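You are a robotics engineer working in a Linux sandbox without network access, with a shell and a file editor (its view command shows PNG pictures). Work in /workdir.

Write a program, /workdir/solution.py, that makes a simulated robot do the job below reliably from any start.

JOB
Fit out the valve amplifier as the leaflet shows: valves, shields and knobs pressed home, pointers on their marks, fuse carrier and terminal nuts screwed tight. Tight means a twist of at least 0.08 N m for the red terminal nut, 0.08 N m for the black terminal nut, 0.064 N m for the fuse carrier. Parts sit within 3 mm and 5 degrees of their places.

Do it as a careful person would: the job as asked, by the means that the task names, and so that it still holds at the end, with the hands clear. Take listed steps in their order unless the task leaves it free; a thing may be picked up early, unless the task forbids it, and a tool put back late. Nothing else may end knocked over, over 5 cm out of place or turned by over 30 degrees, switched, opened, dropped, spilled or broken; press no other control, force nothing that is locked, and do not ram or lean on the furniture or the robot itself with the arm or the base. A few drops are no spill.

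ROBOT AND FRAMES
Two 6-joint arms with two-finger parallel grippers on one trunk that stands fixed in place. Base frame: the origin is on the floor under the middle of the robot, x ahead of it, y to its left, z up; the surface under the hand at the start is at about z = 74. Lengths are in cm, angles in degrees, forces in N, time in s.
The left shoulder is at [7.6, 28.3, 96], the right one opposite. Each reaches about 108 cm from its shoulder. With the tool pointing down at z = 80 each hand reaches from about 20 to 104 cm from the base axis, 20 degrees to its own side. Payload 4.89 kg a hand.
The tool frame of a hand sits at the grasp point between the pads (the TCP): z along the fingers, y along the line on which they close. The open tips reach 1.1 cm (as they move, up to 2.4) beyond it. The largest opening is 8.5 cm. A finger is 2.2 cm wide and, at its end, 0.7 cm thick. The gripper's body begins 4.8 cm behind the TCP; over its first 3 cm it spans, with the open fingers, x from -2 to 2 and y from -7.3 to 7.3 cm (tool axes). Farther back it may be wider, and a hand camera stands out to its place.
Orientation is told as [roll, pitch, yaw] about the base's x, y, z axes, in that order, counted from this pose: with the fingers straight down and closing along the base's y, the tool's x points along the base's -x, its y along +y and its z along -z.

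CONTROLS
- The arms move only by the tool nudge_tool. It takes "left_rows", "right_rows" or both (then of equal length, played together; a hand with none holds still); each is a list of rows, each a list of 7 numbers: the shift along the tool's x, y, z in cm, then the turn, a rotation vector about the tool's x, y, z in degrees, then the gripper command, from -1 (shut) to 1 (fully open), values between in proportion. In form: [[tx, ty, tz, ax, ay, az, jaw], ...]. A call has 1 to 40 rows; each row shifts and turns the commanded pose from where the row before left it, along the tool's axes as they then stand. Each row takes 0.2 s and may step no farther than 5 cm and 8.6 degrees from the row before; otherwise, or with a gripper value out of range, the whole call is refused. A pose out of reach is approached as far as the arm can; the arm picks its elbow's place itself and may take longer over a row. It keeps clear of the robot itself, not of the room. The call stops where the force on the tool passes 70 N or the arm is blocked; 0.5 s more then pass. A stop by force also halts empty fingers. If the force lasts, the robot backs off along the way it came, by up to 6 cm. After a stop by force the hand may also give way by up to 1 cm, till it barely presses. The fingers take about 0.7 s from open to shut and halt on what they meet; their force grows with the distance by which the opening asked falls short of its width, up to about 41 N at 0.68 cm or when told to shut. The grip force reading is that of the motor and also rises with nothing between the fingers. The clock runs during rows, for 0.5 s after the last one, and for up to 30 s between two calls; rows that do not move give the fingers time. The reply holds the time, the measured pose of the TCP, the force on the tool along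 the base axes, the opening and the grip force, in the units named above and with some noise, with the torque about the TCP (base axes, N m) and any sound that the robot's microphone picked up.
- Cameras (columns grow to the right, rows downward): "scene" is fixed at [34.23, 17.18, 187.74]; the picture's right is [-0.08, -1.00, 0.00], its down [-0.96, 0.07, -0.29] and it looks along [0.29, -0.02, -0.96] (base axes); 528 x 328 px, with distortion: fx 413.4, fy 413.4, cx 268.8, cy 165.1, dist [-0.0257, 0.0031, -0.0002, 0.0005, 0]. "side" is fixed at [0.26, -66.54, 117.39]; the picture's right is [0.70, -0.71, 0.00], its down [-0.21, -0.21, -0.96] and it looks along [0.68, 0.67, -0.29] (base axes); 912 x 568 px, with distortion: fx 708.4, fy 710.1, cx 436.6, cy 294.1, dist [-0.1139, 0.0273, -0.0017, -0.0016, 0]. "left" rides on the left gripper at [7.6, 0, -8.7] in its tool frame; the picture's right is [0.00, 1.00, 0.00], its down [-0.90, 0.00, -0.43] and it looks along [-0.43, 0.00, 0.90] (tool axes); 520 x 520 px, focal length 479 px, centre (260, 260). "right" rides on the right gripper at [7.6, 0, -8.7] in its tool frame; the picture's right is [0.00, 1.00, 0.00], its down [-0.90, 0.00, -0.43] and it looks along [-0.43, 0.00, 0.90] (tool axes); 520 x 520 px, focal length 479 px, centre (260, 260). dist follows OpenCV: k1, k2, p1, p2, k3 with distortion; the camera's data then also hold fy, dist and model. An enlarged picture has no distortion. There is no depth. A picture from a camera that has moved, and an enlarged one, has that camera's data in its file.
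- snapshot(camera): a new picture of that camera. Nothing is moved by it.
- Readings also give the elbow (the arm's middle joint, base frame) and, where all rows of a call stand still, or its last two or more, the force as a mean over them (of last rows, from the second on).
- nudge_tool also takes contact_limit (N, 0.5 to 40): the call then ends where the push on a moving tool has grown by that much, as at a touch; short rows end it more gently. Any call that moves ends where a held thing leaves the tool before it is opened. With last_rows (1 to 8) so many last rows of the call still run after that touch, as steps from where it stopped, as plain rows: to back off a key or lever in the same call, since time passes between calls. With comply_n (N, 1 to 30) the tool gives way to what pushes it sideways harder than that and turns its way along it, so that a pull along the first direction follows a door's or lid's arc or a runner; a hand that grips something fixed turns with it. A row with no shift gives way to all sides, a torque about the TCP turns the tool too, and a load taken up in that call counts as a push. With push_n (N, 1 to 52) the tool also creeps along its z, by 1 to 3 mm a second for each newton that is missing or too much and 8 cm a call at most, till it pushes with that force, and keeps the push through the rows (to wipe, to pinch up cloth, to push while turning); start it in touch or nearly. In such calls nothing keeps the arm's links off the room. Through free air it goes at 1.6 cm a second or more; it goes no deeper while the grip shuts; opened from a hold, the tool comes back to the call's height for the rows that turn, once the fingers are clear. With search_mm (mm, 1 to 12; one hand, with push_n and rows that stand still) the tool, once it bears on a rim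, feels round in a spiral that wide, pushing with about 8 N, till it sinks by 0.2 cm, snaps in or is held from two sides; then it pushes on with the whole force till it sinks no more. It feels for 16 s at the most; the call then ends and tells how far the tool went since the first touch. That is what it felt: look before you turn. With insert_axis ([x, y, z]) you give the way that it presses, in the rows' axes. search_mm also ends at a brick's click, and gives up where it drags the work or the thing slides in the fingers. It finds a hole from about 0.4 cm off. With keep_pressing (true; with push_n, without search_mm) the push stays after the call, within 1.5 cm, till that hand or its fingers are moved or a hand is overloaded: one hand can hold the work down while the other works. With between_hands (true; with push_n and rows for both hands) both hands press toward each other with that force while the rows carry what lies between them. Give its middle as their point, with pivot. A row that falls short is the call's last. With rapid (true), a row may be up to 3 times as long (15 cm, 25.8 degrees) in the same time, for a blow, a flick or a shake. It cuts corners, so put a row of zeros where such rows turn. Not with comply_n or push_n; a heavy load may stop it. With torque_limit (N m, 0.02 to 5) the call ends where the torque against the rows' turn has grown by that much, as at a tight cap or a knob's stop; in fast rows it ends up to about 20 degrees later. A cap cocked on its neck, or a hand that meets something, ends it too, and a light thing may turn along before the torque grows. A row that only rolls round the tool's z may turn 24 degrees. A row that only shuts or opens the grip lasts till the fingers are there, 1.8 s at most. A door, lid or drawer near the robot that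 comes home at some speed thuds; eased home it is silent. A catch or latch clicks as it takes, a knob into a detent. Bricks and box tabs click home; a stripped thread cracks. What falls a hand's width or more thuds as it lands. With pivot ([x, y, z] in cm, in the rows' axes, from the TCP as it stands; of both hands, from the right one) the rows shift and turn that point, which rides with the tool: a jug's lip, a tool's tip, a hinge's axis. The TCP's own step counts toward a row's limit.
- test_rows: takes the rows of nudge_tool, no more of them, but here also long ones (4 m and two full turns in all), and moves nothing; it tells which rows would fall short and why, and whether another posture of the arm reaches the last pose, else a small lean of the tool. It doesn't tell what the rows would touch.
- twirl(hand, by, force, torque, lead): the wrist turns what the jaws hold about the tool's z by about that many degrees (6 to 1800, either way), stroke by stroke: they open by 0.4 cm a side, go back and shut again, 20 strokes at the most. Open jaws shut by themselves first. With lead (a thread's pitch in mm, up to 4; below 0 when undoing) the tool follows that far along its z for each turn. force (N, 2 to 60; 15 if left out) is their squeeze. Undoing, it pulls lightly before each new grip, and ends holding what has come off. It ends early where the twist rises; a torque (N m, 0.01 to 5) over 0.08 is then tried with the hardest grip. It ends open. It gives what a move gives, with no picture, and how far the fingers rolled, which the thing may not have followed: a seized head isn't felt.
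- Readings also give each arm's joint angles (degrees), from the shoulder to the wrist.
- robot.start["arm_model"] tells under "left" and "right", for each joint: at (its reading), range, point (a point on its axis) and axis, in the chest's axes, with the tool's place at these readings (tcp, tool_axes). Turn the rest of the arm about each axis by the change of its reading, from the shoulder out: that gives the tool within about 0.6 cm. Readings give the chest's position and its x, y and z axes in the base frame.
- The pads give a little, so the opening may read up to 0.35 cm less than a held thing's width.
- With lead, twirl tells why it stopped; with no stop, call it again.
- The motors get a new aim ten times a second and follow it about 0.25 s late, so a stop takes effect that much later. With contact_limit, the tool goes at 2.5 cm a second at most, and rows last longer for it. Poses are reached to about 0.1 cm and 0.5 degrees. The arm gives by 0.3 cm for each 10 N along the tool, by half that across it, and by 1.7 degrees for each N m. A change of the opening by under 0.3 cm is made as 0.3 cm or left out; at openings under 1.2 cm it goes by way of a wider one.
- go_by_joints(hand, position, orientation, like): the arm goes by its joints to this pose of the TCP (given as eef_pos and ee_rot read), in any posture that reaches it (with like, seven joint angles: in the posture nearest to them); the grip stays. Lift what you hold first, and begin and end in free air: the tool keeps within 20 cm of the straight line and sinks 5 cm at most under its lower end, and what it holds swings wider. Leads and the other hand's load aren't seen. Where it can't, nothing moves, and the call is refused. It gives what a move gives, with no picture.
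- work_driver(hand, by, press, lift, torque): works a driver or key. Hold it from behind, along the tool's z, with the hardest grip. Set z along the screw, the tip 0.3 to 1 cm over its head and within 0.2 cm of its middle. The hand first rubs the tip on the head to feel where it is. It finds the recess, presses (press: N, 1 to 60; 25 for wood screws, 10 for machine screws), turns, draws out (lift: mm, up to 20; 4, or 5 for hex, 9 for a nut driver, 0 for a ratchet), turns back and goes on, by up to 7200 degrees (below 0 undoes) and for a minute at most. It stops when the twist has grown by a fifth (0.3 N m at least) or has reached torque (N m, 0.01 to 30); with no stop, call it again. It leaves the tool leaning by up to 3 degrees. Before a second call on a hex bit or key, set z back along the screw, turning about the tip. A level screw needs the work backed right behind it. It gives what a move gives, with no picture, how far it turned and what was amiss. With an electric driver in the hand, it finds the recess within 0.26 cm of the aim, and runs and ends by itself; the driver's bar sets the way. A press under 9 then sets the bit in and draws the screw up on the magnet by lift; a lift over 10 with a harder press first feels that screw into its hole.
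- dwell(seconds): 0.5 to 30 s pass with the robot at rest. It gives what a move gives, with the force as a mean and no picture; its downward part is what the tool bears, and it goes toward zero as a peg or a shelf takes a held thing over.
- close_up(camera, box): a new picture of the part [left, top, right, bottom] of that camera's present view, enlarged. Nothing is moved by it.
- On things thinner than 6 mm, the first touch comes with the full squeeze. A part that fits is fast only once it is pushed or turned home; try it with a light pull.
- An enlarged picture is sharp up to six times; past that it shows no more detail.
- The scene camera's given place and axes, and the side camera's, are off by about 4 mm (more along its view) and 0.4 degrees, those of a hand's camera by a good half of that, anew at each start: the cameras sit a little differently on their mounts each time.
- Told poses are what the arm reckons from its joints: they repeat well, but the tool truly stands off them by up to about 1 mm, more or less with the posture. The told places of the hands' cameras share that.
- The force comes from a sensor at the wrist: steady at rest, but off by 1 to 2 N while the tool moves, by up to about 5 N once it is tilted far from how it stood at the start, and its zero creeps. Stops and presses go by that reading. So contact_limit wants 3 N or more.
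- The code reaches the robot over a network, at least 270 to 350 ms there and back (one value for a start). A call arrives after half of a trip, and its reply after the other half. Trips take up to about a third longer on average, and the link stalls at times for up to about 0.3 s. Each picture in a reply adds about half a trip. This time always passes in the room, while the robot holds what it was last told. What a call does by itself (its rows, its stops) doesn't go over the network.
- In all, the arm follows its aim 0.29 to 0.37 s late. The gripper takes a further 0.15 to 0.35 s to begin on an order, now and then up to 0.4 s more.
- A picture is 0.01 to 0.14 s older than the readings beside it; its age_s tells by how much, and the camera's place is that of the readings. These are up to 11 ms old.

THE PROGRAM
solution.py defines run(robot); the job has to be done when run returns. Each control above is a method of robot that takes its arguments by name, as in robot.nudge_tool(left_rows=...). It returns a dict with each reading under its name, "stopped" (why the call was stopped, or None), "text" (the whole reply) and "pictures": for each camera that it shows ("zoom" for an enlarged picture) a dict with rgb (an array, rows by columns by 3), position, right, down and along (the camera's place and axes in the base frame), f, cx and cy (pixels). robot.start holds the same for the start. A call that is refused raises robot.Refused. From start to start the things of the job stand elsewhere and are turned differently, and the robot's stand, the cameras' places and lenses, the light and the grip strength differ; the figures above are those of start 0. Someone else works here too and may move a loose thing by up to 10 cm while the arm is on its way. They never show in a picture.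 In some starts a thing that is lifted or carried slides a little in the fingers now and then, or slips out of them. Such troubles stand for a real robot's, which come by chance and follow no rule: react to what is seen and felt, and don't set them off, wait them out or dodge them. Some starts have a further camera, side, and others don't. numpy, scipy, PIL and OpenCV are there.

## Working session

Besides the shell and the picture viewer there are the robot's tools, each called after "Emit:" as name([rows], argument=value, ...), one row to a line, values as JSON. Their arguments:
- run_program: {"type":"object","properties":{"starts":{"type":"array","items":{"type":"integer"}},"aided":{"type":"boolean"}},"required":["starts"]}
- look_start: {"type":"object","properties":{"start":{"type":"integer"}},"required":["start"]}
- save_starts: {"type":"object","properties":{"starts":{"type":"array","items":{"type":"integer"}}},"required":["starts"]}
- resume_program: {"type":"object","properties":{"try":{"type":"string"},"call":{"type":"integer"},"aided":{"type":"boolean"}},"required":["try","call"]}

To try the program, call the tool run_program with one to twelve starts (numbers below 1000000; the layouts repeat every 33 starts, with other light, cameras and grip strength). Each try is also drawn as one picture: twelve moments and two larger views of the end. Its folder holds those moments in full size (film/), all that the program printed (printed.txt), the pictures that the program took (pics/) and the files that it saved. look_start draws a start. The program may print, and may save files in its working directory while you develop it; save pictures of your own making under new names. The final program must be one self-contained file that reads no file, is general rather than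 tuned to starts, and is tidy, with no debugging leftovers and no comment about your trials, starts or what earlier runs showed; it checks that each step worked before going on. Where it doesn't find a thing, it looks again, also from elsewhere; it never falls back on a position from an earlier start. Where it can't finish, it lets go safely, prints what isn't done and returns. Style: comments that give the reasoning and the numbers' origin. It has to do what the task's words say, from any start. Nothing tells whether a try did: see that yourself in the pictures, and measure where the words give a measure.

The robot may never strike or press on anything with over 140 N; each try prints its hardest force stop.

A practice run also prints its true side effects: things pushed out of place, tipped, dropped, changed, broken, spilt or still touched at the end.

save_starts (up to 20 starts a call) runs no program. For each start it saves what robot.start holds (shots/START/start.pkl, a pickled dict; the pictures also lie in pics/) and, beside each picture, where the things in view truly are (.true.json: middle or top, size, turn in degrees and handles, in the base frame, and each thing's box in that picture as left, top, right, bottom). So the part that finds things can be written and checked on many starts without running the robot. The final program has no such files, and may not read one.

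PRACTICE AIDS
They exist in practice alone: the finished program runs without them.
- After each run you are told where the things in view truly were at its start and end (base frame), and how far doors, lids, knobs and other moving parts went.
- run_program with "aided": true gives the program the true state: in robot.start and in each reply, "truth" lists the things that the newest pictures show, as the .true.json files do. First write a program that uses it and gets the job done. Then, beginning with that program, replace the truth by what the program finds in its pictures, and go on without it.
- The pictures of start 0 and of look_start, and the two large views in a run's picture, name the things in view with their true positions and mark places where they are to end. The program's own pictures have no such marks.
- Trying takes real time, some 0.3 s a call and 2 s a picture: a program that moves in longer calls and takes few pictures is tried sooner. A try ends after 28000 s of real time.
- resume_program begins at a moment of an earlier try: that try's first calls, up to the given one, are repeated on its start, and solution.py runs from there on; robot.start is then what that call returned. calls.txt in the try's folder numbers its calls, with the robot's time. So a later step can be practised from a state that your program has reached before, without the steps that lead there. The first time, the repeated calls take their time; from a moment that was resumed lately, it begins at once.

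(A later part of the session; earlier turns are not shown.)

```bash
cd /workdir; cat src/40_bench.py src/50_views.py src/55_colours.py
```

```text
# ----------------------------------------------------------------------------
# The bench
# ----------------------------------------------------------------------------

# The table, the board with its racks and the chassis are laid out as one, and are found
# as one. They are given in the bench frame: its origin is on the table under the middle
# of the chassis, and x runs from the front of the chassis to its rear. The sizes are
# measured in the hand cameras' pictures.
TABLE_HEIGHT = 74.0
MAT, DECK = 0.8, 6.0
TABLE = ((-48, 36), (-61.5, 61.5), (-5, 0))
BOARD = ((-20.5, 12.5), (-41, 41), (0, MAT))
GREEN_MAT = ((-20, 12), (-40.5, 40.5), (0, MAT + 0.01))
RACKS = [((3.5, 8.5), (20, 40), (MAT, 2.2)), ((3.5, 8.5), (-35, -22), (MAT, 2.2)),
         ((-5.8, -2.2), (23.5, 36), (MAT, 3.0)), ((-5.8, -2.2), (-27.5, -22.5), (MAT, 3.0))]
# The holes in the racks: x, y, the height of the rim, and the radius.
RACK_HOLES = np.array([(6, y, 2.2, 1.07) for y in (23, 30, 37, -25, -32)]
                      + [(-4, 33.5, 3.0, 0.65), (-4, -25, 3.0, 0.65), (-4, 25.5, 3.0, 0.35)])
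CHASSIS = ((-10, 10), (-17, 17), (MAT, DECK))
CREAM_DECK = ((-9.8, 9.8), (-15.5, 15.5), (MAT, DECK + 0.01))
TRANSFORMERS = [((3.3, 9.3), (-1.4, 6), (DECK, 12.2)), ((3.3, 9.3), (7.5, 15), (DECK, 12.2))]

# The seats on the chassis: what each is and where it stands.
Seat = namedtuple("Seat", "name shape x y")
RED_POST = Seat("red post", POST, 6.8, -7.0)
BLACK_POST = Seat("black post", POST, 6.8, -13.0)
HOLDER = Seat("fuse holder", FUSE_HOLDER, -6.8, 14.2)
SHAFTS = [Seat(name + " shaft", SHAFT, -6.6, y)
          for name, y in (("volume", -13.2), ("treble", -7.8), ("bass", -2.4))]
PREAMPS = [Seat(name + " preamp socket", SMALL_SOCKET, -6.8, y)
           for name, y in (("left", 8.8), ("right", 3.4))]
RECTIFIER_SOCKET = Seat("rectifier socket", POWER_SOCKET, -0.8, 13.0)
POWERS = [Seat(f"power socket {k + 1}", POWER_SOCKET, -0.8, y)
          for k, y in enumerate((6.2, 0.2, -5.8, -11.8))]
SEATS = [RED_POST, BLACK_POST, HOLDER, RECTIFIER_SOCKET] + SHAFTS + PREAMPS + POWERS


@dataclass(frozen=True, eq=False)
class Step:
    """One of the leaflet's steps: a kind of part and the seats that it goes on."""
    shape: Shape
    seats: list
    rim: float  # the height of its foot over the deck where it first meets its seat
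    home: float  # the same when it is home
    push: float  # how hard it is pushed while it is held, in N
    thread: float = 0.0  # how much of that way its thread draws it down
    torque: float = None  # half as much again as the job asks, for the error of the wrist's reading

    @property
    def travel(self):
        """How far it is pushed into its seat."""
        return self.rim - self.home - self.thread


# A thread needs only a light push to start. Along a part the pads hold about 30 N, but less
# on a shield's smooth steel; a leaning hand that slid down it would strike the chassis.
STEPS = [Step(RED_NUT, [RED_POST], 2.2, 0.8, 7, 0.65, 0.12),
         Step(BLACK_NUT, [BLACK_POST], 2.2, 0.8, 7, 0.65, 0.12),
         Step(FUSE_CARRIER, [HOLDER], 2.2, 0.2, 7, 0.3, 0.096),
         Step(KNOB, SHAFTS, 1.6, 0.3, 30),
         Step(SMALL_VALVE, PREAMPS, 0.9, 0.2, 30),
         Step(SHIELD, PREAMPS, 5.6, 0.05, 16),
         Step(RECTIFIER, [RECTIFIER_SOCKET], 1.2, 0.1, 30),
         Step(POWER_VALVE, POWERS, 1.2, 0.1, 30)]
THREAD_PITCH = 1.0  # in mm
# The job allows 0.3 cm and 5 degrees; the rest is left for the error of measuring.
HOME_TOLERANCE, ANGLE_TOLERANCE = 0.25, 3.5
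KIT = [step.shape for step in STEPS for _ in step.seats]

# The leaflet is a card stand behind the chassis, whose place varies. Its frame is
# at the middle of the front foot; the printed face leans back over a base sheet.
LEAFLET_HALF_WIDTH, LEAFLET_DEPTH, LEAFLET_SLANT, LEAFLET_LEAN = 20.8, 17.5, 30.5, 27.0

# The robot's shoulder beam and column, in the base frame.
TRUNK = box(IDENTITY, (-20, 14), (-50, 50), (0, 100))


def within(xy, extent, margin=0.0):
    (x0, x1), (y0, y1), _ = extent
    x, y = xy[..., 0], xy[..., 1]
    return (x > x0 - margin) & (x < x1 + margin) & (y > y0 - margin) & (y < y1 + margin)


def ground_height(xy):
    """The height of what a thing would rest on, in the bench frame."""
    height = np.zeros(xy.shape[:-1])
    for extent in [BOARD, *RACKS, CHASSIS, *TRANSFORMERS]:
        height = np.where(within(xy, extent), extent[2][1], height)
    for socket in [RECTIFIER_SOCKET] + PREAMPS + POWERS:
        height[length(xy[..., :2] - (socket.x, socket.y)) < socket.shape.radius] = DECK + socket.shape.length
    return height


def level_frame(x, y, z, yaw):
    p = np.stack(np.broadcast_arrays(x, y, z), -1).astype(float)
    return Pose(p, turn(np.asarray(yaw, float)[..., None] * UP))


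def leaflet_face(frame):
    """The frame of the printed face: z runs up along it."""
    return Pose(frame.p, frame.R @ turn(LEAFLET_LEAN * Y))


class Bench:
    """Where the fixed things stand, and what is known of the loose ones."""

    def __init__(self, frame=None):
        self.frame = frame
        self.dragged = IDENTITY  # how far the chassis, which stands loose, has shifted since
        self.leaflet = None
        self.cloths = []
        self.parts = []
        self.mirages = []  # doubtful finds that came to nothing

    @property
    def chassis(self):
        return compose(self.frame, self.dragged)

    def drag_chassis(self, by):
        """Notes a shift of the chassis, along its own axes, with all that is on it."""
        back = inverse(self.chassis)
        self.dragged = compose(self.dragged, by)
        for part in self.parts:
            if part.seat:
                part.pose = compose(compose(self.chassis, back), part.pose)

    def at(self, x, y, z):
        return self.frame.p + np.stack(np.broadcast_arrays(x, y, z), -1) @ self.frame.R.T

    def local(self, points):
        return (points - self.frame.p) @ self.frame.R

    def foot_of(self, seat):
        return self.chassis.p + self.chassis.R @ (seat.x, seat.y, DECK)

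    def home(self, step, seat):
        """The pose of a part that is home. A knob's mark is straight behind its shaft."""
        return Pose(self.foot_of(seat) + step.home * UP, self.chassis.R)

    def pointer_error(self, part):
        """How far a knob must turn, seen from above, to point at its mark."""
        if part.shape is not KNOB:
            return 0.0
        return wrap(bearing(self.chassis.R[:, 0]) - bearing(part.pose.R[:, 0]))

    def misfit(self, part, step):
        """What looks wrong about a part on its seat, or None. Till it is fast, it may well stand high."""
        if abs(self.pointer_error(part)) > ANGLE_TOLERANCE:
            return "points beside its mark"
        if angle(part.axis, UP) > ANGLE_TOLERANCE:
            return "leans"
        if part.fast and part.pose.p[2] > self.home(step, part.seat).p[2] + HOME_TOLERANCE:
            return "stands too high"
        return None

    def flaw(self, part, step):
        """What is still wrong with a part on its seat, or None."""
        if part.fast:
            return self.misfit(part, step)
        return "is not tight" if step.thread else "has not snapped in"

    def on_seat(self, step, seat):
        return next((a for a in self.parts if a.shape is step.shape and a.seat is seat), None)

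    def loose(self, shape=None):
        return [a for a in self.parts if a.seat is None and shape in (None, a.shape)]

    def missing(self):
        """The shapes of the parts whose places are not known."""
        shapes = list(KIT)
        for part in self.parts:
            shapes.remove(part.shape)
        return shapes

    def furniture(self):
        solids = [box(frame, *extent, material) for frame, material, extents in (
            (self.frame, "wood", [TABLE, BOARD, *RACKS]), (self.frame, "mat", [GREEN_MAT]),
            (self.chassis, None, [CHASSIS, *TRANSFORMERS]), (self.chassis, "deck", [CREAM_DECK]))
            for extent in extents]
        if self.leaflet is None:
            # Not measured yet: allow for wherever it may stand behind the chassis.
            foot, half_width = Pose(self.at(12.5, 0, 0), self.frame.R), LEAFLET_HALF_WIDTH + 8
        else:
            foot, half_width = self.leaflet, LEAFLET_HALF_WIDTH + 0.3
        width = (-half_width, half_width)
        return solids + [box(leaflet_face(foot), (-0.3, 3), width, (-1, LEAFLET_SLANT + 0.5)),
                         box(foot, (0, LEAFLET_DEPTH + 0.5), width, (0, 0.2))]

    def obstacles(self, but=()):
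        """Everything solid on the bench, but for some seats and parts."""
        solids = self.furniture() + [TRUNK]
        for seat in SEATS:
            if seat not in but:
                solids += [cylinder(self.chassis, seat.x, seat.y, a.r0, (DECK + a.s0, DECK + a.s1))
                           for a in seat.shape.sections]
        for part in self.parts:
            if part not in but:
                solids += part.solids()
        return solids
# ----------------------------------------------------------------------------
# Pictures
# ----------------------------------------------------------------------------

RANDOM = np.random.default_rng(0)
GROUNDS = [None, "wood", "mat", "deck"]


class View:
    """A picture and its camera. Colours are kept as logarithms, so that light,
    shade and the camera's colour cast only add to them."""

    def __init__(self, picture, source, mount=IDENTITY):
        self.source, self.blockers = source, []
        self.f = picture["f"]
        self.centre = np.array([picture["cx"], picture["cy"]]) - 0.5
        rgb = np.asarray(picture["rgb"], np.float32)
        if "dist" in picture:
            lens = np.array([[self.f, 0, self.centre[0]], [0, picture["fy"], self.centre[1]], [0, 0, 1]])
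            ideal = lens.copy()
            ideal[1, 1] = self.f
            rgb = cv2.undistort(rgb, lens, np.array(picture["dist"], float), None, ideal)
        self.size = np.array(rgb.shape[1::-1])
        # The offset keeps the grain of near-black pixels from counting as contrast.
        self.colour = np.log(cv2.GaussianBlur(rgb, (0, 0), 0.9) + 10)
        axes = np.array([picture["right"], picture["down"], picture["along"]], float).T
        self.told = Pose(np.array(picture["position"], float), Rotation.from_matrix(axes).as_matrix())
        self.camera = compose(self.told, mount)
        # For a hand's camera: the tool's pose by the camera's data, and by the arm's reading.
        self.tool = self.reading = compose(self.told, inverse(CAMERA))

    def aim(self, pose):
        """A pose seen in the picture, as the arm's readings would tell it."""
        return compose(compose(self.reading, inverse(self.tool)), pose)

    def project(self, points):
        """Pixels, and depths along the camera's axis."""
        q = (points - self.camera.p) @ self.camera.R
        depth = np.maximum(q[..., 2], 0.1)
        return self.centre + q[..., :2] * (self.f / depth)[..., None], depth

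    def frames(self, pixels, margin=2):
        return (np.abs(pixels - (self.size - 1) / 2) < (self.size - 1) / 2 - margin).all(-1)

    def expect(self, solids):
        """Works out, for every other pixel, how far off the first of these solids
        (or of the robot's own parts) is, and what it is made of."""
        u, v = np.meshgrid(*(np.arange(0, a, 2) for a in self.size))
        rays = np.dstack([(np.dstack([u, v]) - self.centre) / self.f, np.ones(u.shape)]) @ self.camera.R.T
        self.depth = np.full(u.shape, np.inf)
        self.ground = np.zeros(u.shape, int)
        for solid in self.blockers + solids:
            pixels, depth = self.project(solid.corners())
            if depth.max() > 0.1:
                (u0, v0), (u1, v1) = np.clip([pixels.min(0) / 2, pixels.max(0) / 2 + 2], 0, 999).astype(int)
                part = np.s_[v0:v1, u0:u1] if depth.min() > 0.1 else np.s_[:, :]
                entry = solid.entry(self.camera.p, rays[part])
                self.ground[part][entry < self.depth[part]] = GROUNDS.index(solid.material)
                self.depth[part] = np.minimum(self.depth[part], entry)

    def shows(self, points):
        """Which points are in the picture and not behind what is expected there."""
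        pixels, depth = self.project(points)
        u, v = np.moveaxis(np.clip(pixels / 2 + 0.5, 0, self.size // 2 - 1).astype(int), -1, 0)
        return self.frames(pixels) & (depth < self.depth[v, u] + 0.6)

    def across(self, pixels, tangents):
        """The unit normals, in the picture, of edges with these tangents."""
        t = tangents @ self.camera.R
        along = t[..., :2] - (pixels - self.centre) * (t[..., 2:] / self.f)
        return unit(np.stack([along[..., 1], -along[..., 0]], -1))


def sample(image, pixels):
    """The image at these pixels, interpolated."""
    count, width = pixels[..., 0].size, 1024
    flat = np.zeros((count + width - count % width, 2), np.float32)
    flat[:count] = pixels.reshape(-1, 2)
    values = cv2.remap(image, flat.reshape(-1, width, 2), None, cv2.INTER_LINEAR,
                       borderMode=cv2.BORDER_REPLICATE)
    return values.reshape(len(flat), -1)[:count].reshape(pixels.shape[:-1] + image.shape[2:])


def climb(score, guesses, spread, rounds=6, tries=40):
    """Improves each guess by random steps that shrink; gives guesses and scores."""
    rows = np.arange(len(guesses))
    for k in range(rounds):
        steps = RANDOM.standard_normal((len(guesses), tries, guesses.shape[1]))
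        steps[:, 0] = 0
        nearby = guesses[:, None] + steps * np.array(spread) * 0.7 ** k
        scores = score(nearby.reshape(-1, guesses.shape[1])).reshape(-1, tries)
        guesses, best = nearby[rows, scores.argmax(1)], scores.max(1)
    return guesses, best


def grid(*ranges):
    return np.array(list(itertools.product(*ranges)), float)


def crispness(view, points, tangents, width):
    """For each point, from 0 to 1: is there an edge within `width` cm of it?"""
    pixels, depth = view.project(points)
    step = view.across(pixels, tangents) * np.maximum(width * view.f / depth, 1.2)[..., None]
    contrast = length(sample(view.colour, pixels + step) - sample(view.colour, pixels - step))
    return contrast / (contrast + 0.2)


Edges = namedtuple("Edges", "points normals offsets strengths pixel")


def find_edges(view, points, tangents, reach):
    """Looks up to `reach` cm to either side of each expected edge for the real
    one. Gives for each the direction in which it looked, how far along that the
    edge lies, its contrast (0 where there is none) and the size of a pixel."""
    pixels, depth = view.project(points)
    normals = view.across(pixels, tangents)
    pixel = depth / view.f
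    span = max(reach / np.median(pixel), 2.5)
    steps = np.arange(-np.ceil(span) - 2, np.ceil(span) + 2.1)
    line = pixels[:, None] + steps[:, None] * normals[:, None]
    # Two lines side by side: their mean has less grain, and their difference
    # tells an edge that runs the wrong way.
    aside = 1.2 * np.stack([normals[:, 1], -normals[:, 0]], -1)[:, None]
    one, other = sample(view.colour, line + aside), sample(view.colour, line - aside)
    both = one + other
    contrast = length(both[:, 2:] - both[:, :-2]) / 4
    askew = length(one - other)[:, 1:-1] / 2.4
    before, here, after = contrast[:, :-2], contrast[:, 1:-1], contrast[:, 2:]
    is_edge = (here > before) & (here >= after) & (askew[:, 1:-1] < 0.7 * here)
    steps = steps[2:-2]
    merit = is_edge * np.sqrt(here) * np.exp(-0.7 * (steps / span) ** 2)
    best = np.arange(len(points)), merit.argmax(1)
    before, here, after = before[best], here[best], after[best]
    offsets = steps[best[1]] + 0.5 * (after - before) / np.maximum(2 * here - before - after, 1e-6)
    found = is_edge[best] & view.frames(pixels, 4)
    ahead = -dot(normals, pixels - view.centre)[:, None] / view.f
    return Edges(points, np.hstack([normals, ahead]) @ view.camera.R.T,
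                 np.where(found, offsets * pixel, 0), np.where(found, here, 0), pixel)


def support(found, tolerance=0.045):
    """The share of the expected edges that are there: clear, and within about a
    pixel plus the tolerance."""
    if not found:
        return 0.0
    offsets, strengths, pixel = (np.concatenate([e[k] for e in found]) for k in (2, 3, 4))
    nearness = np.exp(-offsets ** 2 / (pixel ** 2 + tolerance ** 2) / 2)
    return float(np.mean(strengths / (strengths + 0.03) * nearness))


def slopes(edges, about):
    """How each edge moves with a shift (cm) and a turn (radians) about a point."""
    return np.hstack([edges.normals, np.cross(edges.points - about, edges.normals)])


def moved(pose, twist, about):
    R = turn(np.degrees(twist[3:]))
    return Pose(about + R @ (pose.p - about) + twist[:3], R @ pose.R)


def robust_step(jacobian, edges, tolerance, drift, leeway):
    """The change of the unknowns that brings the model's edges onto the found
    ones. Edges that stay more than `tolerance` off hardly count. The unknowns
    have drifted so far from what was expected, and have this much leeway."""
    offsets, strengths, pixel = (np.concatenate([e[k] for e in edges]) for k in (2, 3, 4))
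    # A clear edge is good to about a pixel, since neighbouring samples err alike.
    trust = (strengths / (strengths + 0.03)) ** 2 / (pixel ** 2 + 0.02 ** 2)
    prior = 1 / np.asarray(leeway, float) ** 2
    step = np.zeros(len(prior))
    for scale in (2.0, 1.4, 1.0, 1.0):
        left = (offsets - jacobian @ step) / (scale * np.maximum(tolerance, pixel))
        weighted = jacobian.T * (trust / (1 + left ** 2) ** 2)
        step = np.linalg.solve(weighted @ jacobian + np.diag(prior), weighted @ offsets - prior * drift)
    return step
# ----------------------------------------------------------------------------
# Colours
# ----------------------------------------------------------------------------

# Brightness, warmth (red over blue) and greenness, all as logarithms, measured in
# the hand cameras' pictures with their cast taken out. Shade only lowers the first.
GROUND_HUES = np.array([(0, 0, 0), (0, 0.44, 0.03), (-0.57, -0.02, 0.17), (0.08, 0.19, 0)])
# Warmth and greenness of each material, and how far each scatters.
CHROMAS = {"wood": (0.44, 0.03, 0.08, 0.035), "mat": (-0.02, 0.17, 0.06, 0.04),
           "mat's edge": (0.21, 0.1, 0.09, 0.035), "deck": (0.19, 0, 0.05, 0.025),
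           "grey": (0.03, -0.035, 0.1, 0.04), "red": (1.06, -0.46, 0.25, 0.1),
           "brown": (0.72, -0.18, 0.17, 0.06)}


def hues(view):
    r, g, b = np.moveaxis(cv2.GaussianBlur(view.colour, (0, 0), 0.8)[::2, ::2], -1, 0)
    return np.dstack([(r + g + b) / 3, r - b, g - (r + b) / 2])


def colour_cast(views):
    """What one camera and the light add to all hues, from the bench's known colours."""
    return np.median(np.vstack([(hues(view) - GROUND_HUES[view.ground])[view.ground > 0][::7]
                                for view in views]), 0)


def classify(view, cast):
    """Gives the view its tints: how much each pixel looks like each of TINTS. A last
    channel tells where that means anything, which is in front of a known ground."""
    light, warmth, greenness = np.moveaxis(hues(view) - cast, -1, 0)
    odds = {name: np.exp(-((warmth - w) / dw) ** 2 / 2 - ((greenness - g) / dg) ** 2 / 2)
            for name, (w, g, dw, dg) in CHROMAS.items()}
    odds["deck"] *= view.ground == GROUNDS.index("deck")
    odds["strange"] = np.full(light.shape, np.exp(-4.5 ** 2 / 2))
    total = sum(odds.values())
    tints = {name: a / total for name, a in odds.items()}
    tints["dark"] = tints["grey"] * np.clip(0.7 - (light + 0.3) / 0.6, 0.3, 1)
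    tints["steel"] = tints["grey"] * np.clip((light + 0.9) / 0.5, 0.1, 1)
    # Glass mirrors what is round it, so an anode may be no more than darker than the ground.
    darker = np.clip((GROUND_HUES[view.ground, 0] - light - 0.25) / 0.4, 0, 0.8)
    tints["dim"] = np.maximum(tints["dark"], darker * (1 - tints["strange"]))
    known = view.ground > 0
    view.tints = np.dstack([tints[name] * known for name in TINTS] + [known]).astype(np.float32)


def tints_at(views, points):
    """The mean tints at these points over the views that show them; the last
    channel is the number of those views."""
    total = np.zeros(points.shape[:-1] + (len(TINTS) + 1,))
    for view in views:
        shown = view.shows(points)
        if shown.any():
            total[shown] += sample(view.tints, view.project(points[shown])[0] / 2)
    total[..., :-1] /= total[..., -1:] + 0.1
    return total
```

```bash
cd /workdir; cat src/75_plans.py
```

```text
# ----------------------------------------------------------------------------
# Choosing how to take a part from one place to another
# ----------------------------------------------------------------------------

# A part is held across its diameter, so its axis lies in the pads' plane. The slant
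# is the angle from the tool's z to the part's foot, towards the camera. With a slant
# of 45 degrees a lying part is picked up and stood upright with the hand leaning
# equally far, and the camera sees its foot. Only to get it out of a tight spot may a
# short part be held by its two ends; such a grip has no slant.
Grips = namedtuple("Grips", "held width slant cost")
# `pick` and `put` are the tool's poses at the two ends, each with the pose from
# which the hand comes in. `goal` is where that leaves the part.
Stop = namedtuple("Stop", "tool above")
Plan = namedtuple("Plan", "cost hand pick put goal opening width")
# A stroke moves a part over its ground with the shut fingertips. They come down at `pick`,
# behind the part to shove it or on top of it to roll it, and shift `by` so much.
Stroke = namedtuple("Stroke", "cost hand pick by rolls opening width", defaults=[0, 0])

# How finely grips are tried: the step of the roll about the part's axis, the depths of
# the part's axis behind the fingertips, and the room left between pad and part as the
# hand comes down. In a tight spot a pad may graze the part, which then rolls aside.
Search = namedtuple("Search", "roll_step depths rooms")
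ROOMY = Search(15, (0.05, 0.3, 0.6, 1.0, 1.4, 1.9), (0.55, 0.3))
TIGHT = Search(6, (0.05, 0.25, 0.45, 0.7), (0.25, 0.1))
# The hand comes down on a part, and leaves it, from this far off.
APPROACH = 5.0
# Let go from this height, a part comes to no harm; so the fingers may reach as far below it.
DROP = 0.35
# To shove a part, the shut fingers come down this far behind it. They are this thick
# across the two pads and the links that back them.
SHOVE_GAP, SHUT_THICKNESS = 0.4, 2.7
# A cloth's outline is measured to about half a centimetre, and a pad is 0.7 cm thick.
CLOTH_ROOM = 0.2
# Straight ahead and about halfway out, both arms can lean the hand any way.
EASY_PLACE = (50, 0)
# A plan costs about 1 with room to spare. From this cost on it is a last resort: the
# fingers would shut on a cloth, or the like has already failed twice.
POOR_PLAN = 4.5


@lru_cache
def grips_of(shape, search):
    """The ways to hold a shape. A grip is the better, the longer the line on which
    the pads touch it, even if they are 1.5 mm off their aim."""
    s = np.arange(0.025, shape.length, 0.05)
    radii = np.array([shape.radius_at(a) for a in s])
    # Pins, domes and a nut's collar are no places to hold; a fuse's stem is, at a pinch.
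    holdable = radii > (0 if shape is FUSE_CARRIER and search is TIGHT else min(0.85 * shape.radius, 1.4))
    # Pads that merely lie over pins or a stem would still meet the seat that these go into.
    # That is no matter in a tight spot, from where a part is only laid aside.
    plug = (s < shape.sections[0].s1 - 0.2) & (radii < 0.6 * shape.radius) & (search is ROOMY)
    heights = np.arange(shape.length - 0.15, 0, -0.6 if shape.length > 5 else -0.3)
    found = []
    for slant, height, depth in itertools.product(range(-135, 181, 15), heights, search.depths):
        R = turn((180 + slant) * Y)
        across, inward = np.abs((s - height) * R[0, 2]), depth - (s - height) * R[2, 2]
        # How far inside the pad's outline each point of the axis lies.
        inside = np.minimum.reduce([PAD_HALF_WIDTH - across, inward, PAD_LENGTH - inward])
        radius = radii[inside > -0.25].max()
        touched = (inside > 0.15) & (radii > radius - 0.06) & holdable
        held = Pose((tip_reach(2 * radius) - depth) * UP - height * R[:, 2], R)
        if (touched.sum() > 5 and (inside[plug] < 0).all()
                and clearance(Part(shape, held).solids(), *hand_spheres(2 * radius + 0.5)) > 0.2):
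            # A grip also suffers from being far off the middle, and from being at the pads' very edge.
            cost = (1.2 * max(1 - 0.05 * touched.sum() / min(2.6, 0.75 * shape.length), 0)
                    + 0.2 * max(abs(s[touched].mean() - shape.length / 2) - 1.5, 0)
                    + 1.5 * max(min(0.8, 0.6 * radius) - inside[touched].max(), 0))
            found.append((held, round(2 * radius, 2), slant, cost))
    if search is TIGHT and shape in (RED_NUT, BLACK_NUT, FUSE_CARRIER, KNOB, SHIELD):
        for x, depth in itertools.product((0, -0.6, 0.6), search.depths[-2:]):
            foot = np.array([x, -shape.length / 2, tip_reach(shape.length) - depth])
            found.append((Pose(foot, axes_about(Y)), shape.length, np.nan, 1.5 + abs(x) - depth))
    held, *rest = zip(*found)
    return Grips(stack(held), *map(np.array, rest))


@lru_cache
def padded_hand(width, room):
    """The hand's spheres with the fingers open, but reaching as far as when they shut
    on this width. They are enlarged by a margin that grows from nothing at the tips."""
    centres, radii = hand_spheres(width + 2 * room)
    centres = centres + (tip_reach(width) - tip_reach(width + 2 * room)) * UP
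    behind_tips = tip_reach(width) - centres[:, 2]
    return centres, radii + min(0.8, 2.7 * room) * np.clip((behind_tips - 2) / 8, 0, 1)


class Planner:
    def __init__(self, bench):
        self.bench = bench
        self.failed = []  # poses of the tool in which something did not work

    @contextmanager
    def trying(self, stop):
        """Notes a stop as one to avoid if what is done there goes wrong."""
        try:
            yield
        except Trouble:
            self.failed.append(stop.tool)
            raise

    def failures(self, tools):
        """For each pose of the tool, how often something has failed in one much like it."""
        return sum((length(tools.p - tool.p) < 1.5) & (dot(tools.R[..., 2], tool.R[:, 2]) > 0.98)
                   & (np.abs(dot(tools.R[..., 1], tool.R[:, 1])) > 0.9) for tool in self.failed)

    def obstacles(self, hand, but):
        other = HANDS[1 - HANDS.index(hand)]
        return self.bench.obstacles(but) + arm_solids(other, PARKED[other], FULL_OPENING)

    def rate(self, hand, tools, widths, room, obstacles):
        """The cost of each of these poses of the tool; infinite where it can't be."""
        slack = posture(hand, tools).slack
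        lean = angle(tools.R[..., 2], -UP)
        costs = 0.6 * (lean / 60) ** 2 + np.clip(6 - slack, 0, 6) / 12 + 1.5 * self.failures(tools)
        costs[(slack < -1) | (lean > 80)] = np.inf
        for width in np.unique(widths):
            centres, radii = padded_hand(width, room)
            # The fingertips rule out most poses, so they are tried first.
            these, tips = (widths == width) & np.isfinite(costs), centres[:, 2] > tip_reach(width) - 1
            spheres = place(pick_out(tools, these), centres[tips]), radii[tips]
            # A cloth that lies at the fingertips may be pinched and carried along.
            pinches = clearance(self.bench.cloths, *spheres) < CLOTH_ROOM
            costs[these] += np.where(clearance(obstacles, *spheres) > room / 6, POOR_PLAN * pinches, np.inf)
            these &= np.isfinite(costs)
            poses = pick_out(tools, these)
            arm_centres, arm_radii = arm_spheres(hand, poses)
            spheres = np.concatenate([place(poses, centres), arm_centres], -2), np.append(radii, arm_radii + 1)
            gap = clearance(obstacles, *spheres)
            # To the rest of the hand a cloth gives way, but it is better left alone.
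            into_cloth = np.maximum(0.5 - clearance(self.bench.cloths, *spheres), 0)
            costs[these] += np.where((gap > room / 6) & (into_cloth < 2.5),
                                     2 * np.maximum(0.45 - gap, 0) + 1.2 * into_cloth, np.inf)
        return costs

    def stop(self, hand, tool, part, width, room, obstacles, upright_only=False):
        """The stop at this pose of the tool, or None. The open hand must be able to
        come in past the part, and the part to leave with the hand: straight up if
        that can be, else along the fingers."""
        centres, radii = padded_hand(width, room)
        load, load_radii = part.spheres()
        for way in (UP, -tool.R[:, 2])[:1 if upright_only else 2]:
            wish = shifted(tool, APPROACH * way)
            above = raised(hand, shifted(wish, (tool.p[2] - wish.p[2]) * UP), wish.p[2])
            poses = line(tool, above)(np.linspace(0, 1, 6))
            gaps = clearance(obstacles, load + (poses.p - tool.p)[:, None], load_radii)
            if (length(above.p - wish.p) < 1.6 and gaps.min() > min(gaps[0], 0) - 0.15
                    and clearance(obstacles + part.solids(), place(poses, centres), radii).min() > 0):
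                return Stop(tool, above)
        return None

    def transfer(self, part, goals, search=ROOMY, limit=POOR_PLAN, slants=None, keyed=False, but=()):
        """The best plan that brings the part to one of the goals, which are pairs of a
        pose and a cost, or None. Unless it is keyed, it may roll about its axis."""
        grips = grips_of(part.shape, search)
        chosen = np.isin(grips.slant, slants) | (slants is None)
        held, widths = pick_out(grips.held, chosen), grips.width[chosen]
        hold = inverse(Pose(held.p[:, None], held.R[:, None]))
        rolled = axes_about(part.axis) @ turn(np.arange(0, 360, search.roll_step)[:, None] * UP)
        picks = compose(Pose(part.pose.p, rolled), hold)
        own = np.repeat(grips.cost[chosen, None], len(rolled), 1)
        if keyed:
            # The pointer stands out from a knob's side, so it should not lie under a pad.
            own += 1.5 * (np.abs(dot(picks.R[..., 1], part.pose.R[:, 0])) > 0.75)
        widths = np.broadcast_to(widths[:, None], own.shape)
        best, least = None, limit
        for room, hand in itertools.product(search.rooms, HANDS):
            obstacles = self.obstacles(hand, [part, *but])
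            taking = own + ROOMY.rooms[0] - room + self.rate(hand, picks, widths, room, obstacles)
            rows = np.nonzero(taking.min(1) < least)[0]
            for goal, goal_cost in goals if len(rows) else ():
                puts = compose(Pose(goal.p, goal.R @ part.pose.R.T @ rolled), pick_out(hold, rows))
                putting = goal_cost + self.rate(hand, puts, widths[rows], room, obstacles)
                costs = taking[rows][:, :, None] + putting[:, None]
                if keyed:
                    costs[:, ~np.eye(len(rolled), dtype=bool)] = np.inf
                costs = costs.reshape(len(rows), -1)
                for k in np.argsort(costs.min(1))[:12]:
                    if costs[k].min() >= least:
                        break
                    i, j = divmod(costs[k].argmin(), len(rolled))
                    width = widths[rows[k], 0]
                    pick = self.stop(hand, pick_out(picks, (rows[k], i)), part, width, room, obstacles)
                    put = pick and self.stop(hand, pick_out(puts, (k, j)), Part(part.shape, goal),
                                             width, room, obstacles, upright_only=True)
                    if put:
                        least = costs[k].min()
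                        best = Plan(least, hand, pick, put, goal, width + 2 * room, width)
        return best

    def onto_seat(self, part, step, seat):
        """A plan that takes the part straight to its seat, or None. A threaded one
        only has to be set on its thread; it can be taken afresh to turn it."""
        goal = shifted(self.bench.home(step, seat), step.thread * UP)
        knob = part.shape is KNOB
        return self.transfer(part, [(goal, 0)], limit=np.inf, slants=[0] if knob else range(61), keyed=knob)

    def from_above(self, part, tips, width, room, rolls=(0,), closing=None):
        """The best hand to come down on a part, with the fingertips at this point when
        they are this far apart, and its stop. It must be free to roll on by these angles, and should
        close along this direction. Beyond an upright hand's reach it may lean a little."""
        best, least = (None, None), np.inf
        for hand, lean in itertools.product(HANDS, np.arange(0, 12, 1.5)):
            obstacles = self.obstacles(hand, [part, part.seat])
            axes = turn(lean * np.cross(UP, inward(hand, part.top))) @ tool_axes(0, 0, 0)
            axes = axes @ turn(np.arange(0, 360, 15)[:, None] * UP)
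            tools = Pose(tips - tip_reach(width) * axes[..., 2], axes)
            costs = lean / 3 + self.rate(hand, tools, np.full(len(axes), width), room, obstacles)
            costs = np.mean([np.roll(costs, -roll // 15) for roll in rolls], 0)
            costs += np.abs(posture(hand, tools).joints[:, 5] - rolls[-1] / 2) / 400
            if closing is not None:
                costs += 30 * np.maximum(np.abs(dot(axes[..., 0], closing)) - 0.13, 0)
            if costs.min() < least:
                tool = pick_out(tools, costs.argmin())
                best, least = (hand, Stop(tool, raised(hand, tool, tool.p[2] + APPROACH))), costs.min()
        return best

    def put_down(self, hand, held, width):
        """The best stop at which the part in this hand can be set down on the table."""
        obstacles, rolls = self.obstacles(hand, []), turn(np.arange(0, 360, 10)[:, None] * UP)
        best, least = None, np.inf
        for goal, goal_cost in self.resting_goals(held):
            tools = compose(Pose(goal.p, goal.R @ rolls), inverse(held.pose))
            costs = goal_cost + self.rate(hand, tools, np.full(len(rolls), width), 0.25, obstacles)
            if costs.min() < least:
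                tool = pick_out(tools, costs.argmin())
                best, least = Stop(tool, shifted(tool, APPROACH * UP)), costs.min()
        if best is None:
            raise Trouble(f"the {held.shape.name} can't be set down as it is held")
        return best

    def free_place(self, part):
        """A level place in front of the board that both hands reach with ease, clear of other things."""
        span = part.shape.length / 2 + 2
        xy = grid(np.arange(TABLE[0][0] + span + 3, BOARD[0][0] - span, 1.5), np.arange(-36, 37, 3))
        points = self.bench.at(*xy.T, 0)
        others = [solid for other in self.bench.parts if other is not part for solid in other.solids()]
        crowding = 3 - clearance(others + self.bench.cloths, points[:, None] + UP, span + 3)
        return points[(crowding + length(points[:, :2] - EASY_PLACE) / 20).argmin()]

    def resting_goals(self, part):
        """Poses in which to let the part go at a free place, with their costs. A stubby one had best
        stand; it lies halfway through being turned over, and stays on its head only if it must."""
        shape, spot = part.shape, self.free_place(part) + DROP * UP
        standing = Pose(spot, np.eye(3))
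        on_its_head = Pose(spot + shape.length * UP, axes_about(-UP))
        goals = [(standing, 0), (on_its_head, POOR_PLAN)] if shape.stubby else []
        for axis in heading(middles(8) * 360):
            foot = spot + shape.radius * UP - axis * shape.length / 2
            goals.append((Pose(foot, axes_about(axis)), 2 * shape.stubby))
        return goals

    def aside(self, part, limit=POOR_PLAN, but=()):
        """A plan that lays the part down where it can be taken in any way, or None."""
        # For a part on its head, to lie is a step forward.
        goals = [(goal, max(cost - 2 * (part.axis[2] < -0.5), 0)) for goal, cost in self.resting_goals(part)]
        return (self.transfer(part, goals, ROOMY, limit, but=but)
                or self.transfer(part, goals, TIGHT, limit, but=but))

    def next_move(self, part, step, seat):
        """The plan to carry out next, or None, and whether it ends on the seat: a detour
        by way of a free place pays if the straight way needs a very poor grip."""
        straight = self.onto_seat(part, step, seat)
        if straight and straight.cost < 2.6:
            return straight, True
        aside = self.aside(part)
        if straight and aside:
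            before, part.pose = part.pose, shifted(aside.goal, -DROP * UP)
            onward = self.onto_seat(part, step, seat)
            part.pose = before
            if not onward or aside.cost + onward.cost + 0.8 > straight.cost:
                return straight, True
        elif straight and straight.cost < POOR_PLAN:
            return straight, True
        return aside, False

    def in_the_way(self, part):
        """A loose neighbour that keeps the hand from this part and can be taken away."""
        def nearness(other):
            return clearance(other.solids(), *part.spheres()) + length(other.middle - part.middle) / 10

        for other in sorted((a for a in self.bench.loose() if a is not part), key=nearness)[:3]:
            if self.aside(part, but=[other]) and self.aside(other):
                return other
        return None

    def can_slide(self, part, by):
        """Whether the part can shift so much on level ground. It must not get any closer
        to what it touches already, though a cloth gives way."""
        centres, radii = part.spheres()
        path = line(part.pose, shifted(part.pose, by))(np.linspace(0, 1, 9))
        centres = centres + 0.2 * UP + (path.p - part.pose.p)[:, None]
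        gaps = [clearance(solids, centres, radii) for solids in (self.bench.obstacles([part]), self.bench.cloths)]
        return (all(gap.min() > min(gap[0], 0) - give for gap, give in zip(gaps, (0.1, 0.7)))
                and np.ptp(float_height(self.bench, part.shape, path)) < 0.2
                and within(self.bench.local(part.middle + by), TABLE, -part.shape.length))

    def stroke(self, part, tips, closing, by, rolls, cost):
        """The stroke that begins with the fingertips at this point, or None."""
        hand, stop = self.from_above(part, tips, 0, 0.05, closing=closing)
        if hand is None or self.failures(stop.tool) > 1:
            return None
        tools = line(stop.tool, shifted(stop.tool, by))(np.linspace(0, 1, 9))
        obstacles, (centres, radii) = self.obstacles(hand, [part]), hand_spheres(0)
        cost += self.rate(hand, tools, np.zeros(9), 0.05, obstacles).mean() / 4 + self.failures(stop.tool)
        room = clearance(obstacles + part.solids(), place(stop.tool, centres), radii)
        return Stroke(cost, hand, stop, by, rolls) if room > 0.12 and np.isfinite(cost) else None

    def strokes(self, part, way, distance):
        """The strokes that move a part this way, the better ones first."""
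        centres, radii = part.spheres()
        aside, skew = np.cross(UP, way), length(np.cross(way, part.axis)) * part.lies
        if part.lies and skew > 0.99:
            # Rolled, it moves half as far as the fingers and so falls back under them. It has
            # to stay 3 mm short of their edge, or it would be squeezed out.
            shape = part.shape
            along = np.linspace(0, shape.length, 50)
            widest = np.mean([s for s in along if shape.radius_at(s) > 0.97 * shape.radius])
            top, reach = part.pose.p + widest * part.axis + (shape.radius + 0.3) * UP, PAD_HALF_WIDTH - 0.3
            for behind in reach * np.linspace(1, -0.5, 6):
                yield self.stroke(part, top - behind * way, aside, 2 * (behind + reach) * way, True,
                                  1.5 - behind / 2)
        # Shoved askew, it turns and rolls on, so that its end can't be foreseen.
        back = (dot(centres - part.middle, way) - radii).min() - SHUT_THICKNESS / 2 - SHOVE_GAP
        tips = np.append((part.middle + back * way)[:2], (centres[:, 2] - radii).min() + 0.4)
        for offset in (0, 0.45, -0.45, 0.9, -0.9):
            yield self.stroke(part, tips + offset * aside, way, (distance + SHOVE_GAP) * way, False,
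                              distance / 10 + 2 * skew + abs(offset))

    def way_out(self, part):
        """The best stroke that brings a part to where it can be taken, or nearer to that; or None.
        It goes along or across the part, or along the bench, as the walls do."""
        if not part.lies and not part.shape.stubby:
            return None
        lines, found = [self.bench.frame.R[:, 0]] + [part.axis] * int(part.lies), []
        for way in heading(np.add.outer(bearing(np.array(lines)), np.arange(0, 360, 90)).ravel()):
            for distance in itertools.takewhile(lambda distance: self.can_slide(part, distance * way), (3, 6, 9)):
                stroke = next(filter(None, self.strokes(part, way, distance)), None)
                onward = stroke and self.aside(replace(part, pose=shifted(part.pose, distance * way)), but=[part])
                if onward:
                    found.append(stroke._replace(cost=stroke.cost + onward.cost))
                if onward or not stroke:
                    break
        return min(found, key=lambda stroke: stroke.cost, default=None)
```

```bash
cd /workdir; cat src/80_looking.py src/90_job.py
```

```text
# ----------------------------------------------------------------------------
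# Looking
# ----------------------------------------------------------------------------

# The left camera's tour; the right one's is its mirror image. Each stop has a target in
# the bench frame, a distance, the camera's lean and the way it leans, and for three views
# of the chassis the way that the picture's foot faces, so that the mount can be told.
TOUR = [((-27, 13, 0), 42, 0, 0, None),
        ((-3, 5, DECK), 27, 25, 180, 0),
        ((-3, 6, DECK), 25, 15, 200, -100),
        ((-3, 8, DECK), 25, 30, 120, 90),
        ((10, 27, 0), 40, 10, 120, None),
        ((13, 41, 0), 42, 12, 150, None),
        ((-3, 44, 0), 42, 0, 0, None),
        ((-25, 38, 0), 42, 0, 0, None),
        ((-9, 24, 0), 40, 20, 180, None)]
# From this near a pixel is under half a millimetre, and the fingertips stay 8 cm off.
CLOSE, WIDE = 21, 38
# From here one hand looks at the other's work, with its fingers 20 cm clear of it.
ACROSS = 33


class Scout:
    """Takes the pictures that tell where things are, and keeps the bench up to date."""

    def __init__(self, link, bench, arms):
        self.link, self.bench, self.arms = link, bench, arms
        self.casts = {}
        self.last_seen = {}  # for each shape, where a part went missing

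    def arm_for(self, point):
        return self.arms["left" if point[1] > 0 else "right"]

    def prepare(self, view):
        view.expect(self.bench.obstacles(but=self.bench.loose()))
        classify(view, self.casts[view.source])
        return view

    def look(self, arm, target, distance, cost, facing=None):
        """Moves a camera to look at the target, and takes a picture."""
        arm.other.park()
        # Among tall things the hand may have to stay farther off.
        if not any(arm.look_at(target, distance + more, cost, facing) for more in (0, 6, 12)):
            raise Trouble(f"the {arm.hand} camera can't get near enough to look")
        # Out here the fingers can open again, which they do as the arm moves on.
        arm.asked_opening = FULL_OPENING
        return arm.picture()

    def tour(self, repeat=0):
        """Pictures of the whole table. Each repeat looks more aslant, and from another side."""
        views = []
        for arm in self.arms.values():
            side = SIDE[arm.hand]
            for (x, y, z), distance, lean, towards, facing in TOUR:
                target = self.bench.at(x, side * y, z)
                wish = self.bench.frame.R @ leaning(lean + 8 * repeat, side * (towards + 90 * repeat))
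                views.append(self.look(arm, target, distance, lambda eyes: angle(eyes - target, wish) / 12,
                                       None if facing is None else heading(side * facing)))
        return views

    def scene(self):
        return View(self.link.call("snapshot", camera="scene")["pictures"]["scene"], "scene")

    def locate_bench(self):
        """Finds the board from above and then the chassis from close by. If that fails,
        the board is sought afresh, with the arms out of the way and in the hands'
        pictures too. Gives those pictures and the mounts of their cameras."""
        views, overview = [], View(self.link.robot.start["pictures"]["scene"], "scene")
        for _ in range(3):
            self.bench.frame, outline = find_board([overview] + views)
            if outline > 0.35:
                views = self.tour()
                find_sockets(self.bench, views)
                mounts, edges = calibrate(self.bench, views)
                if edges > 0.55:
                    return views, mounts
            for arm in self.arms.values():
                arm.park()
            overview = self.scene()
        raise Trouble("the chassis does not show clearly in the pictures")

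    def survey(self):
        """Finds the chassis, the cameras' mounts, the leaflet, the cloths and the parts."""
        bench = self.bench
        views, mounts = self.locate_bench()
        for view in views:
            view.expect(bench.furniture()[:-2])
        for hand, arm in self.arms.items():
            arm.mount = mounts[hand]
            self.casts[hand] = colour_cast([view for view in views if view.source == hand])
        for view in views:
            classify(view, self.casts[view.source])
        leaflet, outline = find_leaflet(bench, views)
        bench.leaflet = leaflet if outline > 0.3 else None
        views = [self.prepare(view) for view in views]
        bench.cloths = find_cloths(bench, views)
        bench.parts += find_parts(bench, views, KIT)

    def views_of(self, point, distance, axis=UP):
        """Pictures of a place, one after the other, each from a new side. Something that
        lies there along this axis is seen from its two ends first."""
        obstacles = [a for a in self.bench.obstacles() if a.distance(point) > 1]
        used = []

        def cost(eyes):
            rays = unit(eyes - point)
            costs = np.abs(angle(rays, UP) - 36) / 20 + 4 * hidden(obstacles, point, eyes)
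            costs += sum(np.maximum(50 - angle(rays, ray), 0) / 12 for ray in used)
            if len(used) < 2 and abs(axis[2]) < 0.5:
                end = -np.sign(dot(used[0], axis)) * dot(rays, axis) if used else np.abs(dot(rays, axis))
                costs += 4 * np.maximum(0.6 - end, 0)
            return costs

        arm = self.arm_for(point)
        while True:
            view = self.prepare(self.look(arm, point, distance, cost))
            used.append(unit(view.camera.p - point))
            yield view

    def forget(self, part):
        self.bench.parts.remove(part)
        if part.doubtful:
            self.bench.mirages.append(part)
        if not part.doubtful or part.shape not in self.last_seen:
            self.last_seen[part.shape] = part.middle

    def examine(self, part):
        """Measures a loose part from close by, with its neighbours. If it is not there
        any more, it is forgotten. Tells whether it is there."""
        views = []
        for view in itertools.islice(self.views_of(part.middle, CLOSE, part.axis), 4):
            views.append(view)
            if len(views) > 1:
                seen, score = measured(self.bench, part, views)
                if score < LEAST_MERIT or (score > SURE_MERIT and way_up_is_clear(seen, views)):
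                    break
        if score < CLOSE_MERIT:
            self.forget(part)
            self.bench.parts += find_parts(self.bench, views, self.bench.missing(), part.middle, 14)
            return False
        part.pose, part.doubtful = seen.pose, score < SURE_MERIT
        for other in self.bench.loose():
            if other is not part and all(view.shows(other.middle) for view in views):
                seen, edges = fitted(other, views, [0.5] * 3 + [0.3] * 3)
                if merit(self.bench, seen, views, edges) > SURE_MERIT:
                    other.pose = seen.pose
        return True

    def search(self, shape, repeat):
        """Looks for what is missing till a part of this shape turns up: round where one was last
        seen, from nearer at each repeat, and then all over the table. After a mirage it does both."""
        bench, views = self.bench, []
        if shape in self.last_seen:
            last_seen = np.append(self.last_seen[shape][:2], TABLE_HEIGHT + 3)
            views += itertools.islice(self.views_of(last_seen, WIDE - 4 * repeat), 3)
            bench.parts += find_parts(bench, views, bench.missing(), last_seen, 20)
        if shape in bench.missing() or bench.mirages:
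            views += map(self.prepare, self.tour(repeat))
            # With so many views it also shows which of the other parts have been moved.
            bench.parts = [part for part in bench.parts if part.seat]
            bench.parts += find_parts(bench, views, bench.missing())
        if shape in bench.missing():
            # There is nothing else like it, so the mirages deserve a second look.
            bench.mirages.clear()

    def confirm(self, part, view):
        """The loose part as one more view shows it. It rests where it did, so it can
        only have shifted on the level and turned."""
        points, _, seen = part.shape.edges(part.pose.p, part.axis, view.camera.p)
        if (seen & view.shows(points)).sum() < 0.3 * seen.sum():
            return part
        seen, edges = fitted(part, [view], [0.4, 0.4, 0.02, 0.01, 0.01, 0.2])
        if merit(self.bench, seen, [view], edges) < LEAST_MERIT or length(seen.middle - part.middle) > 0.6:
            raise Trouble(f"the {part.shape.name} is no longer where it was")
        return seen

    def put_right(self, view, seat):
        """The view, with its camera put right by the seats in it, this one counting most.
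        If they are off by more than a camera can be, it is the chassis that has shifted."""
        bench = self.bench
        loads = [solid for arm in self.arms.values() if arm.held for solid in arm.load().solids()]
        view.expect(bench.obstacles(but=SEATS) + loads)
        outline = bench_outlines(bench, view, SEATS)
        if len(outline[0]) > 50 and support([find_edges(view, *outline, 0.25)], 0.1) < 0.45:
            drag, edges = find_drag(bench, view)
            spot = np.array([seat.x, seat.y, 0])
            shift = bench.chassis.R @ (drag.p + drag.R @ spot - spot)
            # Across its line of sight a camera can be off by 1.5 mm and 0.7 degrees.
            sight = bench.foot_of(seat) - view.camera.p
            if edges > 0.45 and length(np.cross(shift, unit(sight))) > 0.15 + 0.012 * length(sight):
                bench.drag_chassis(drag)
                view.expect(bench.obstacles(but=SEATS) + loads)
        near = [a for a in SEATS if np.hypot(a.x - seat.x, a.y - seat.y) < 9]
        drift = np.zeros(3)
        for reach in (0.25, 0.15, 0.1):
            outlines = [bench_outlines(bench, view, seats) for seats in (near, [seat])]
            found = [find_edges(view, *outline, reach) for outline in outlines if len(outline[0]) > 5]
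            if found:
                step = robust_step(-np.vstack([a.normals for a in found]), found, reach / 2, drift, [0.07] * 3)
                view.camera, view.tool = shifted(view.camera, step), shifted(view.tool, step)
                drift += step
        return self.prepare(view)

    def view_of_seat(self, arm, seat):
        return self.put_right(arm.picture(), seat)

    def side_views(self, arm, seat):
        """What this arm holds over the seat, as the other hand sees it across the first one's
        line of sight, which tells how far along that line it is. Empty if it can't look."""
        load = arm.load()
        rim = self.bench.foot_of(seat) + seat.shape.length * UP
        marks = np.vstack([np.linspace(load.pose.p, load.top, 4), rim])
        sight = compose(arm.pose, CAMERA).p - load.middle
        solids = self.bench.obstacles(but=[seat, *(a for a in self.bench.parts if a.seat is seat)]) + arm.solids()

        def cost(eyes):
            unseen = np.mean([hidden(solids, mark, eyes) for mark in marks], 0)
            off_square = np.abs(angle(eyes - marks[0], sight) - 90)
            return np.where((unseen < 0.7) & (off_square < 50), 5 * unseen + off_square / 25, np.inf)

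        views = []
        with suppress(Trouble):
            if arm.other.look_at(marks.mean(0), ACROSS, cost):
                views.append(self.put_right(arm.other.picture(enlarged=True), seat))
        arm.other.park()
        return views

    def inspect(self, part, step, arm=None):
        """Measures a part that should be on its seat, first from where this arm is. What
        is missing or looks wrong is looked at from other sides too. If the part is not
        there, it is forgotten. Tells whether it is there."""
        bench, seat, views = self.bench, part.seat, []
        others = self.views_of(part.middle, CLOSE)
        for _ in range(3):
            view = self.put_right(arm.picture() if arm and not views else next(others), seat)
            view.expect(bench.obstacles(but=[part]))
            views.append(view)
            seen, edges = seen_on_seat(bench, step, seat, views)
            there = edges > max(bareness(bench, seen, seat, views), LEAST_MERIT)
            if there and edges > SURE_MERIT and not bench.misfit(replace(part, pose=seen.pose), step):
                break
        if there:
            part.pose = seen.pose
        else:
            self.forget(part)
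        return there
# ----------------------------------------------------------------------------
# The job
# ----------------------------------------------------------------------------

# Moves and mishaps allowed for one seat. Clearing the way, laying the part down to
# take it anew, setting it in and pressing it come to four without any mishap.
ATTEMPTS = 14


class Job:
    def __init__(self, robot):
        self.link, self.bench = Link(robot), Bench()
        self.arms = {hand: Arm(hand, self.link, self.bench) for hand in HANDS}
        self.arms["left"].other, self.arms["right"].other = self.arms["right"], self.arms["left"]
        self.scout, self.planner = Scout(self.link, self.bench, self.arms), Planner(self.bench)
        self.fitter = Fitter(self.link, self.bench, self.arms, self.scout, self.planner)
        self.to_do = [(step, seat) for step in STEPS for seat in step.seats]
        # A knob turns at a touch, and the later steps bring the hands close to them.
        self.to_do += [(step, seat) for step, seat in self.to_do if step.shape is KNOB]

    def next_part(self, step):
        """A loose part for this step, just examined. One that has fallen on the chassis comes first,
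        lest others wall it in. Else the left one goes to the left seat, so that the arms keep to their sides."""
        onward = step.seats[-1].y - step.seats[0].y
        for repeat in range(4):
            if step.shape in self.bench.missing():
                self.scout.search(step.shape, repeat)
            places = {part: self.bench.local(part.middle) for part in self.bench.loose(step.shape)}
            if places:
                part = min(places, key=lambda part: (not within(places[part], CHASSIS), onward * places[part][1]))
                if self.scout.examine(part):
                    return part
        raise Trouble(f"the {step.shape.name} is nowhere to be seen")

    def clear_the_way(self, part):
        """Frees a part that no hand can take well, by shoving or rolling it out or by taking a neighbour
        away. Tells whether either can be done."""
        if plan := self.planner.way_out(part):
            self.fitter.stroke(part, plan)
        elif other := self.planner.in_the_way(part):
            if self.scout.examine(other) and (aside := self.planner.aside(other)):
                self.fitter.put_down(self.fitter.pick(other, aside))
        return bool(plan or other)

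    def fetch(self, step, seat):
        """Brings a part to the seat, or else does what has to come first."""
        part = self.next_part(step)
        plan, straight = self.planner.next_move(part, step, seat)
        if plan is None and self.clear_the_way(part):
            return
        plan = plan or self.planner.aside(part, limit=np.inf)
        if plan is None:
            if part.doubtful:
                self.scout.forget(part)
            raise Trouble(f"no hand can get at the {part.shape.name}")
        if straight:
            part, arm = self.fitter.set_in(part, step, seat, plan)
            self.scout.inspect(part, step, arm)
        else:
            self.fitter.put_down(self.fitter.pick(part, plan))

    def make_good(self, part, step):
        """Does what a part on its seat still needs."""
        if abs(self.bench.pointer_error(part)) > ANGLE_TOLERANCE:
            arm = self.fitter.turn_to_mark(part)
        elif step.thread:
            arm = self.fitter.screw(part, step)
        elif angle(part.axis, UP) > ANGLE_TOLERANCE:
            arm = self.fitter.straighten(part, step)
        else:
            arm = self.fitter.press(part, step)
        self.scout.inspect(part, step, arm)

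    def free_hands(self):
        """Gets the hands out of narrow places and empty, after something went wrong."""
        for arm in self.arms.values():
            if arm.held and not arm.holds():
                self.scout.last_seen[arm.held.shape] = arm.load().pose.p
                arm.held = None
            if arm.room(stack([arm.pose]), arm.obstacles())[0] < 1:
                with suppress(Trouble):
                    self.fitter.withdraw(arm)
            if arm.held:
                self.fitter.put_down(arm)

    def take_stock(self, step, seat):
        """Frees the hands, and looks at what should be on the seat. A part that was lost
        over its seat may have fallen into it."""
        self.free_hands()
        bench, lost_at = self.bench, self.scout.last_seen.get(step.shape)
        part, home = bench.on_seat(step, seat), bench.home(step, seat)
        lost_here = lost_at is not None and length((lost_at - home.p)[:2]) < 1.5
        if not part and lost_here and step.shape in bench.missing():
            part = Part(step.shape, home, seat)
            bench.parts.append(part)
        if part:
            self.scout.inspect(part, step)

    def fit(self, step, seat):
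        """Works at one seat till its part is home, whatever goes wrong on the way."""
        unsure = True
        for _ in range(ATTEMPTS):
            try:
                if unsure:
                    self.take_stock(step, seat)
                unsure, part = False, self.bench.on_seat(step, seat)
                if part is None:
                    problem = f"the {step.shape.name} is not on the {seat.name}"
                    self.fetch(step, seat)
                elif flaw := self.bench.flaw(part, step):
                    problem = f"the {step.shape.name} {flaw}"
                    self.make_good(part, step)
                else:
                    self.bench.mirages.clear()
                    return
            except Trouble as trouble:
                unsure, problem = True, trouble
        raise Trouble(problem)

    def work(self):
        self.scout.survey()
        while self.to_do:
            self.fit(*self.to_do[0])
            self.to_do.pop(0)

    def finish(self):
        self.free_hands()
        for arm in self.arms.values():
            arm.park()


def run(robot):
    job = Job(robot)
    for stage in (job.work, job.finish):
        try:
            stage()
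        except Trouble as trouble:
            print(f"Stopped: {trouble}.")
    for shape, seat in dict.fromkeys((step.shape, seat) for step, seat in job.to_do):
        print(f"Not done: the {shape.name} on the {seat.name}.")
    if not job.to_do:
        print("The amplifier is fitted out.")
```

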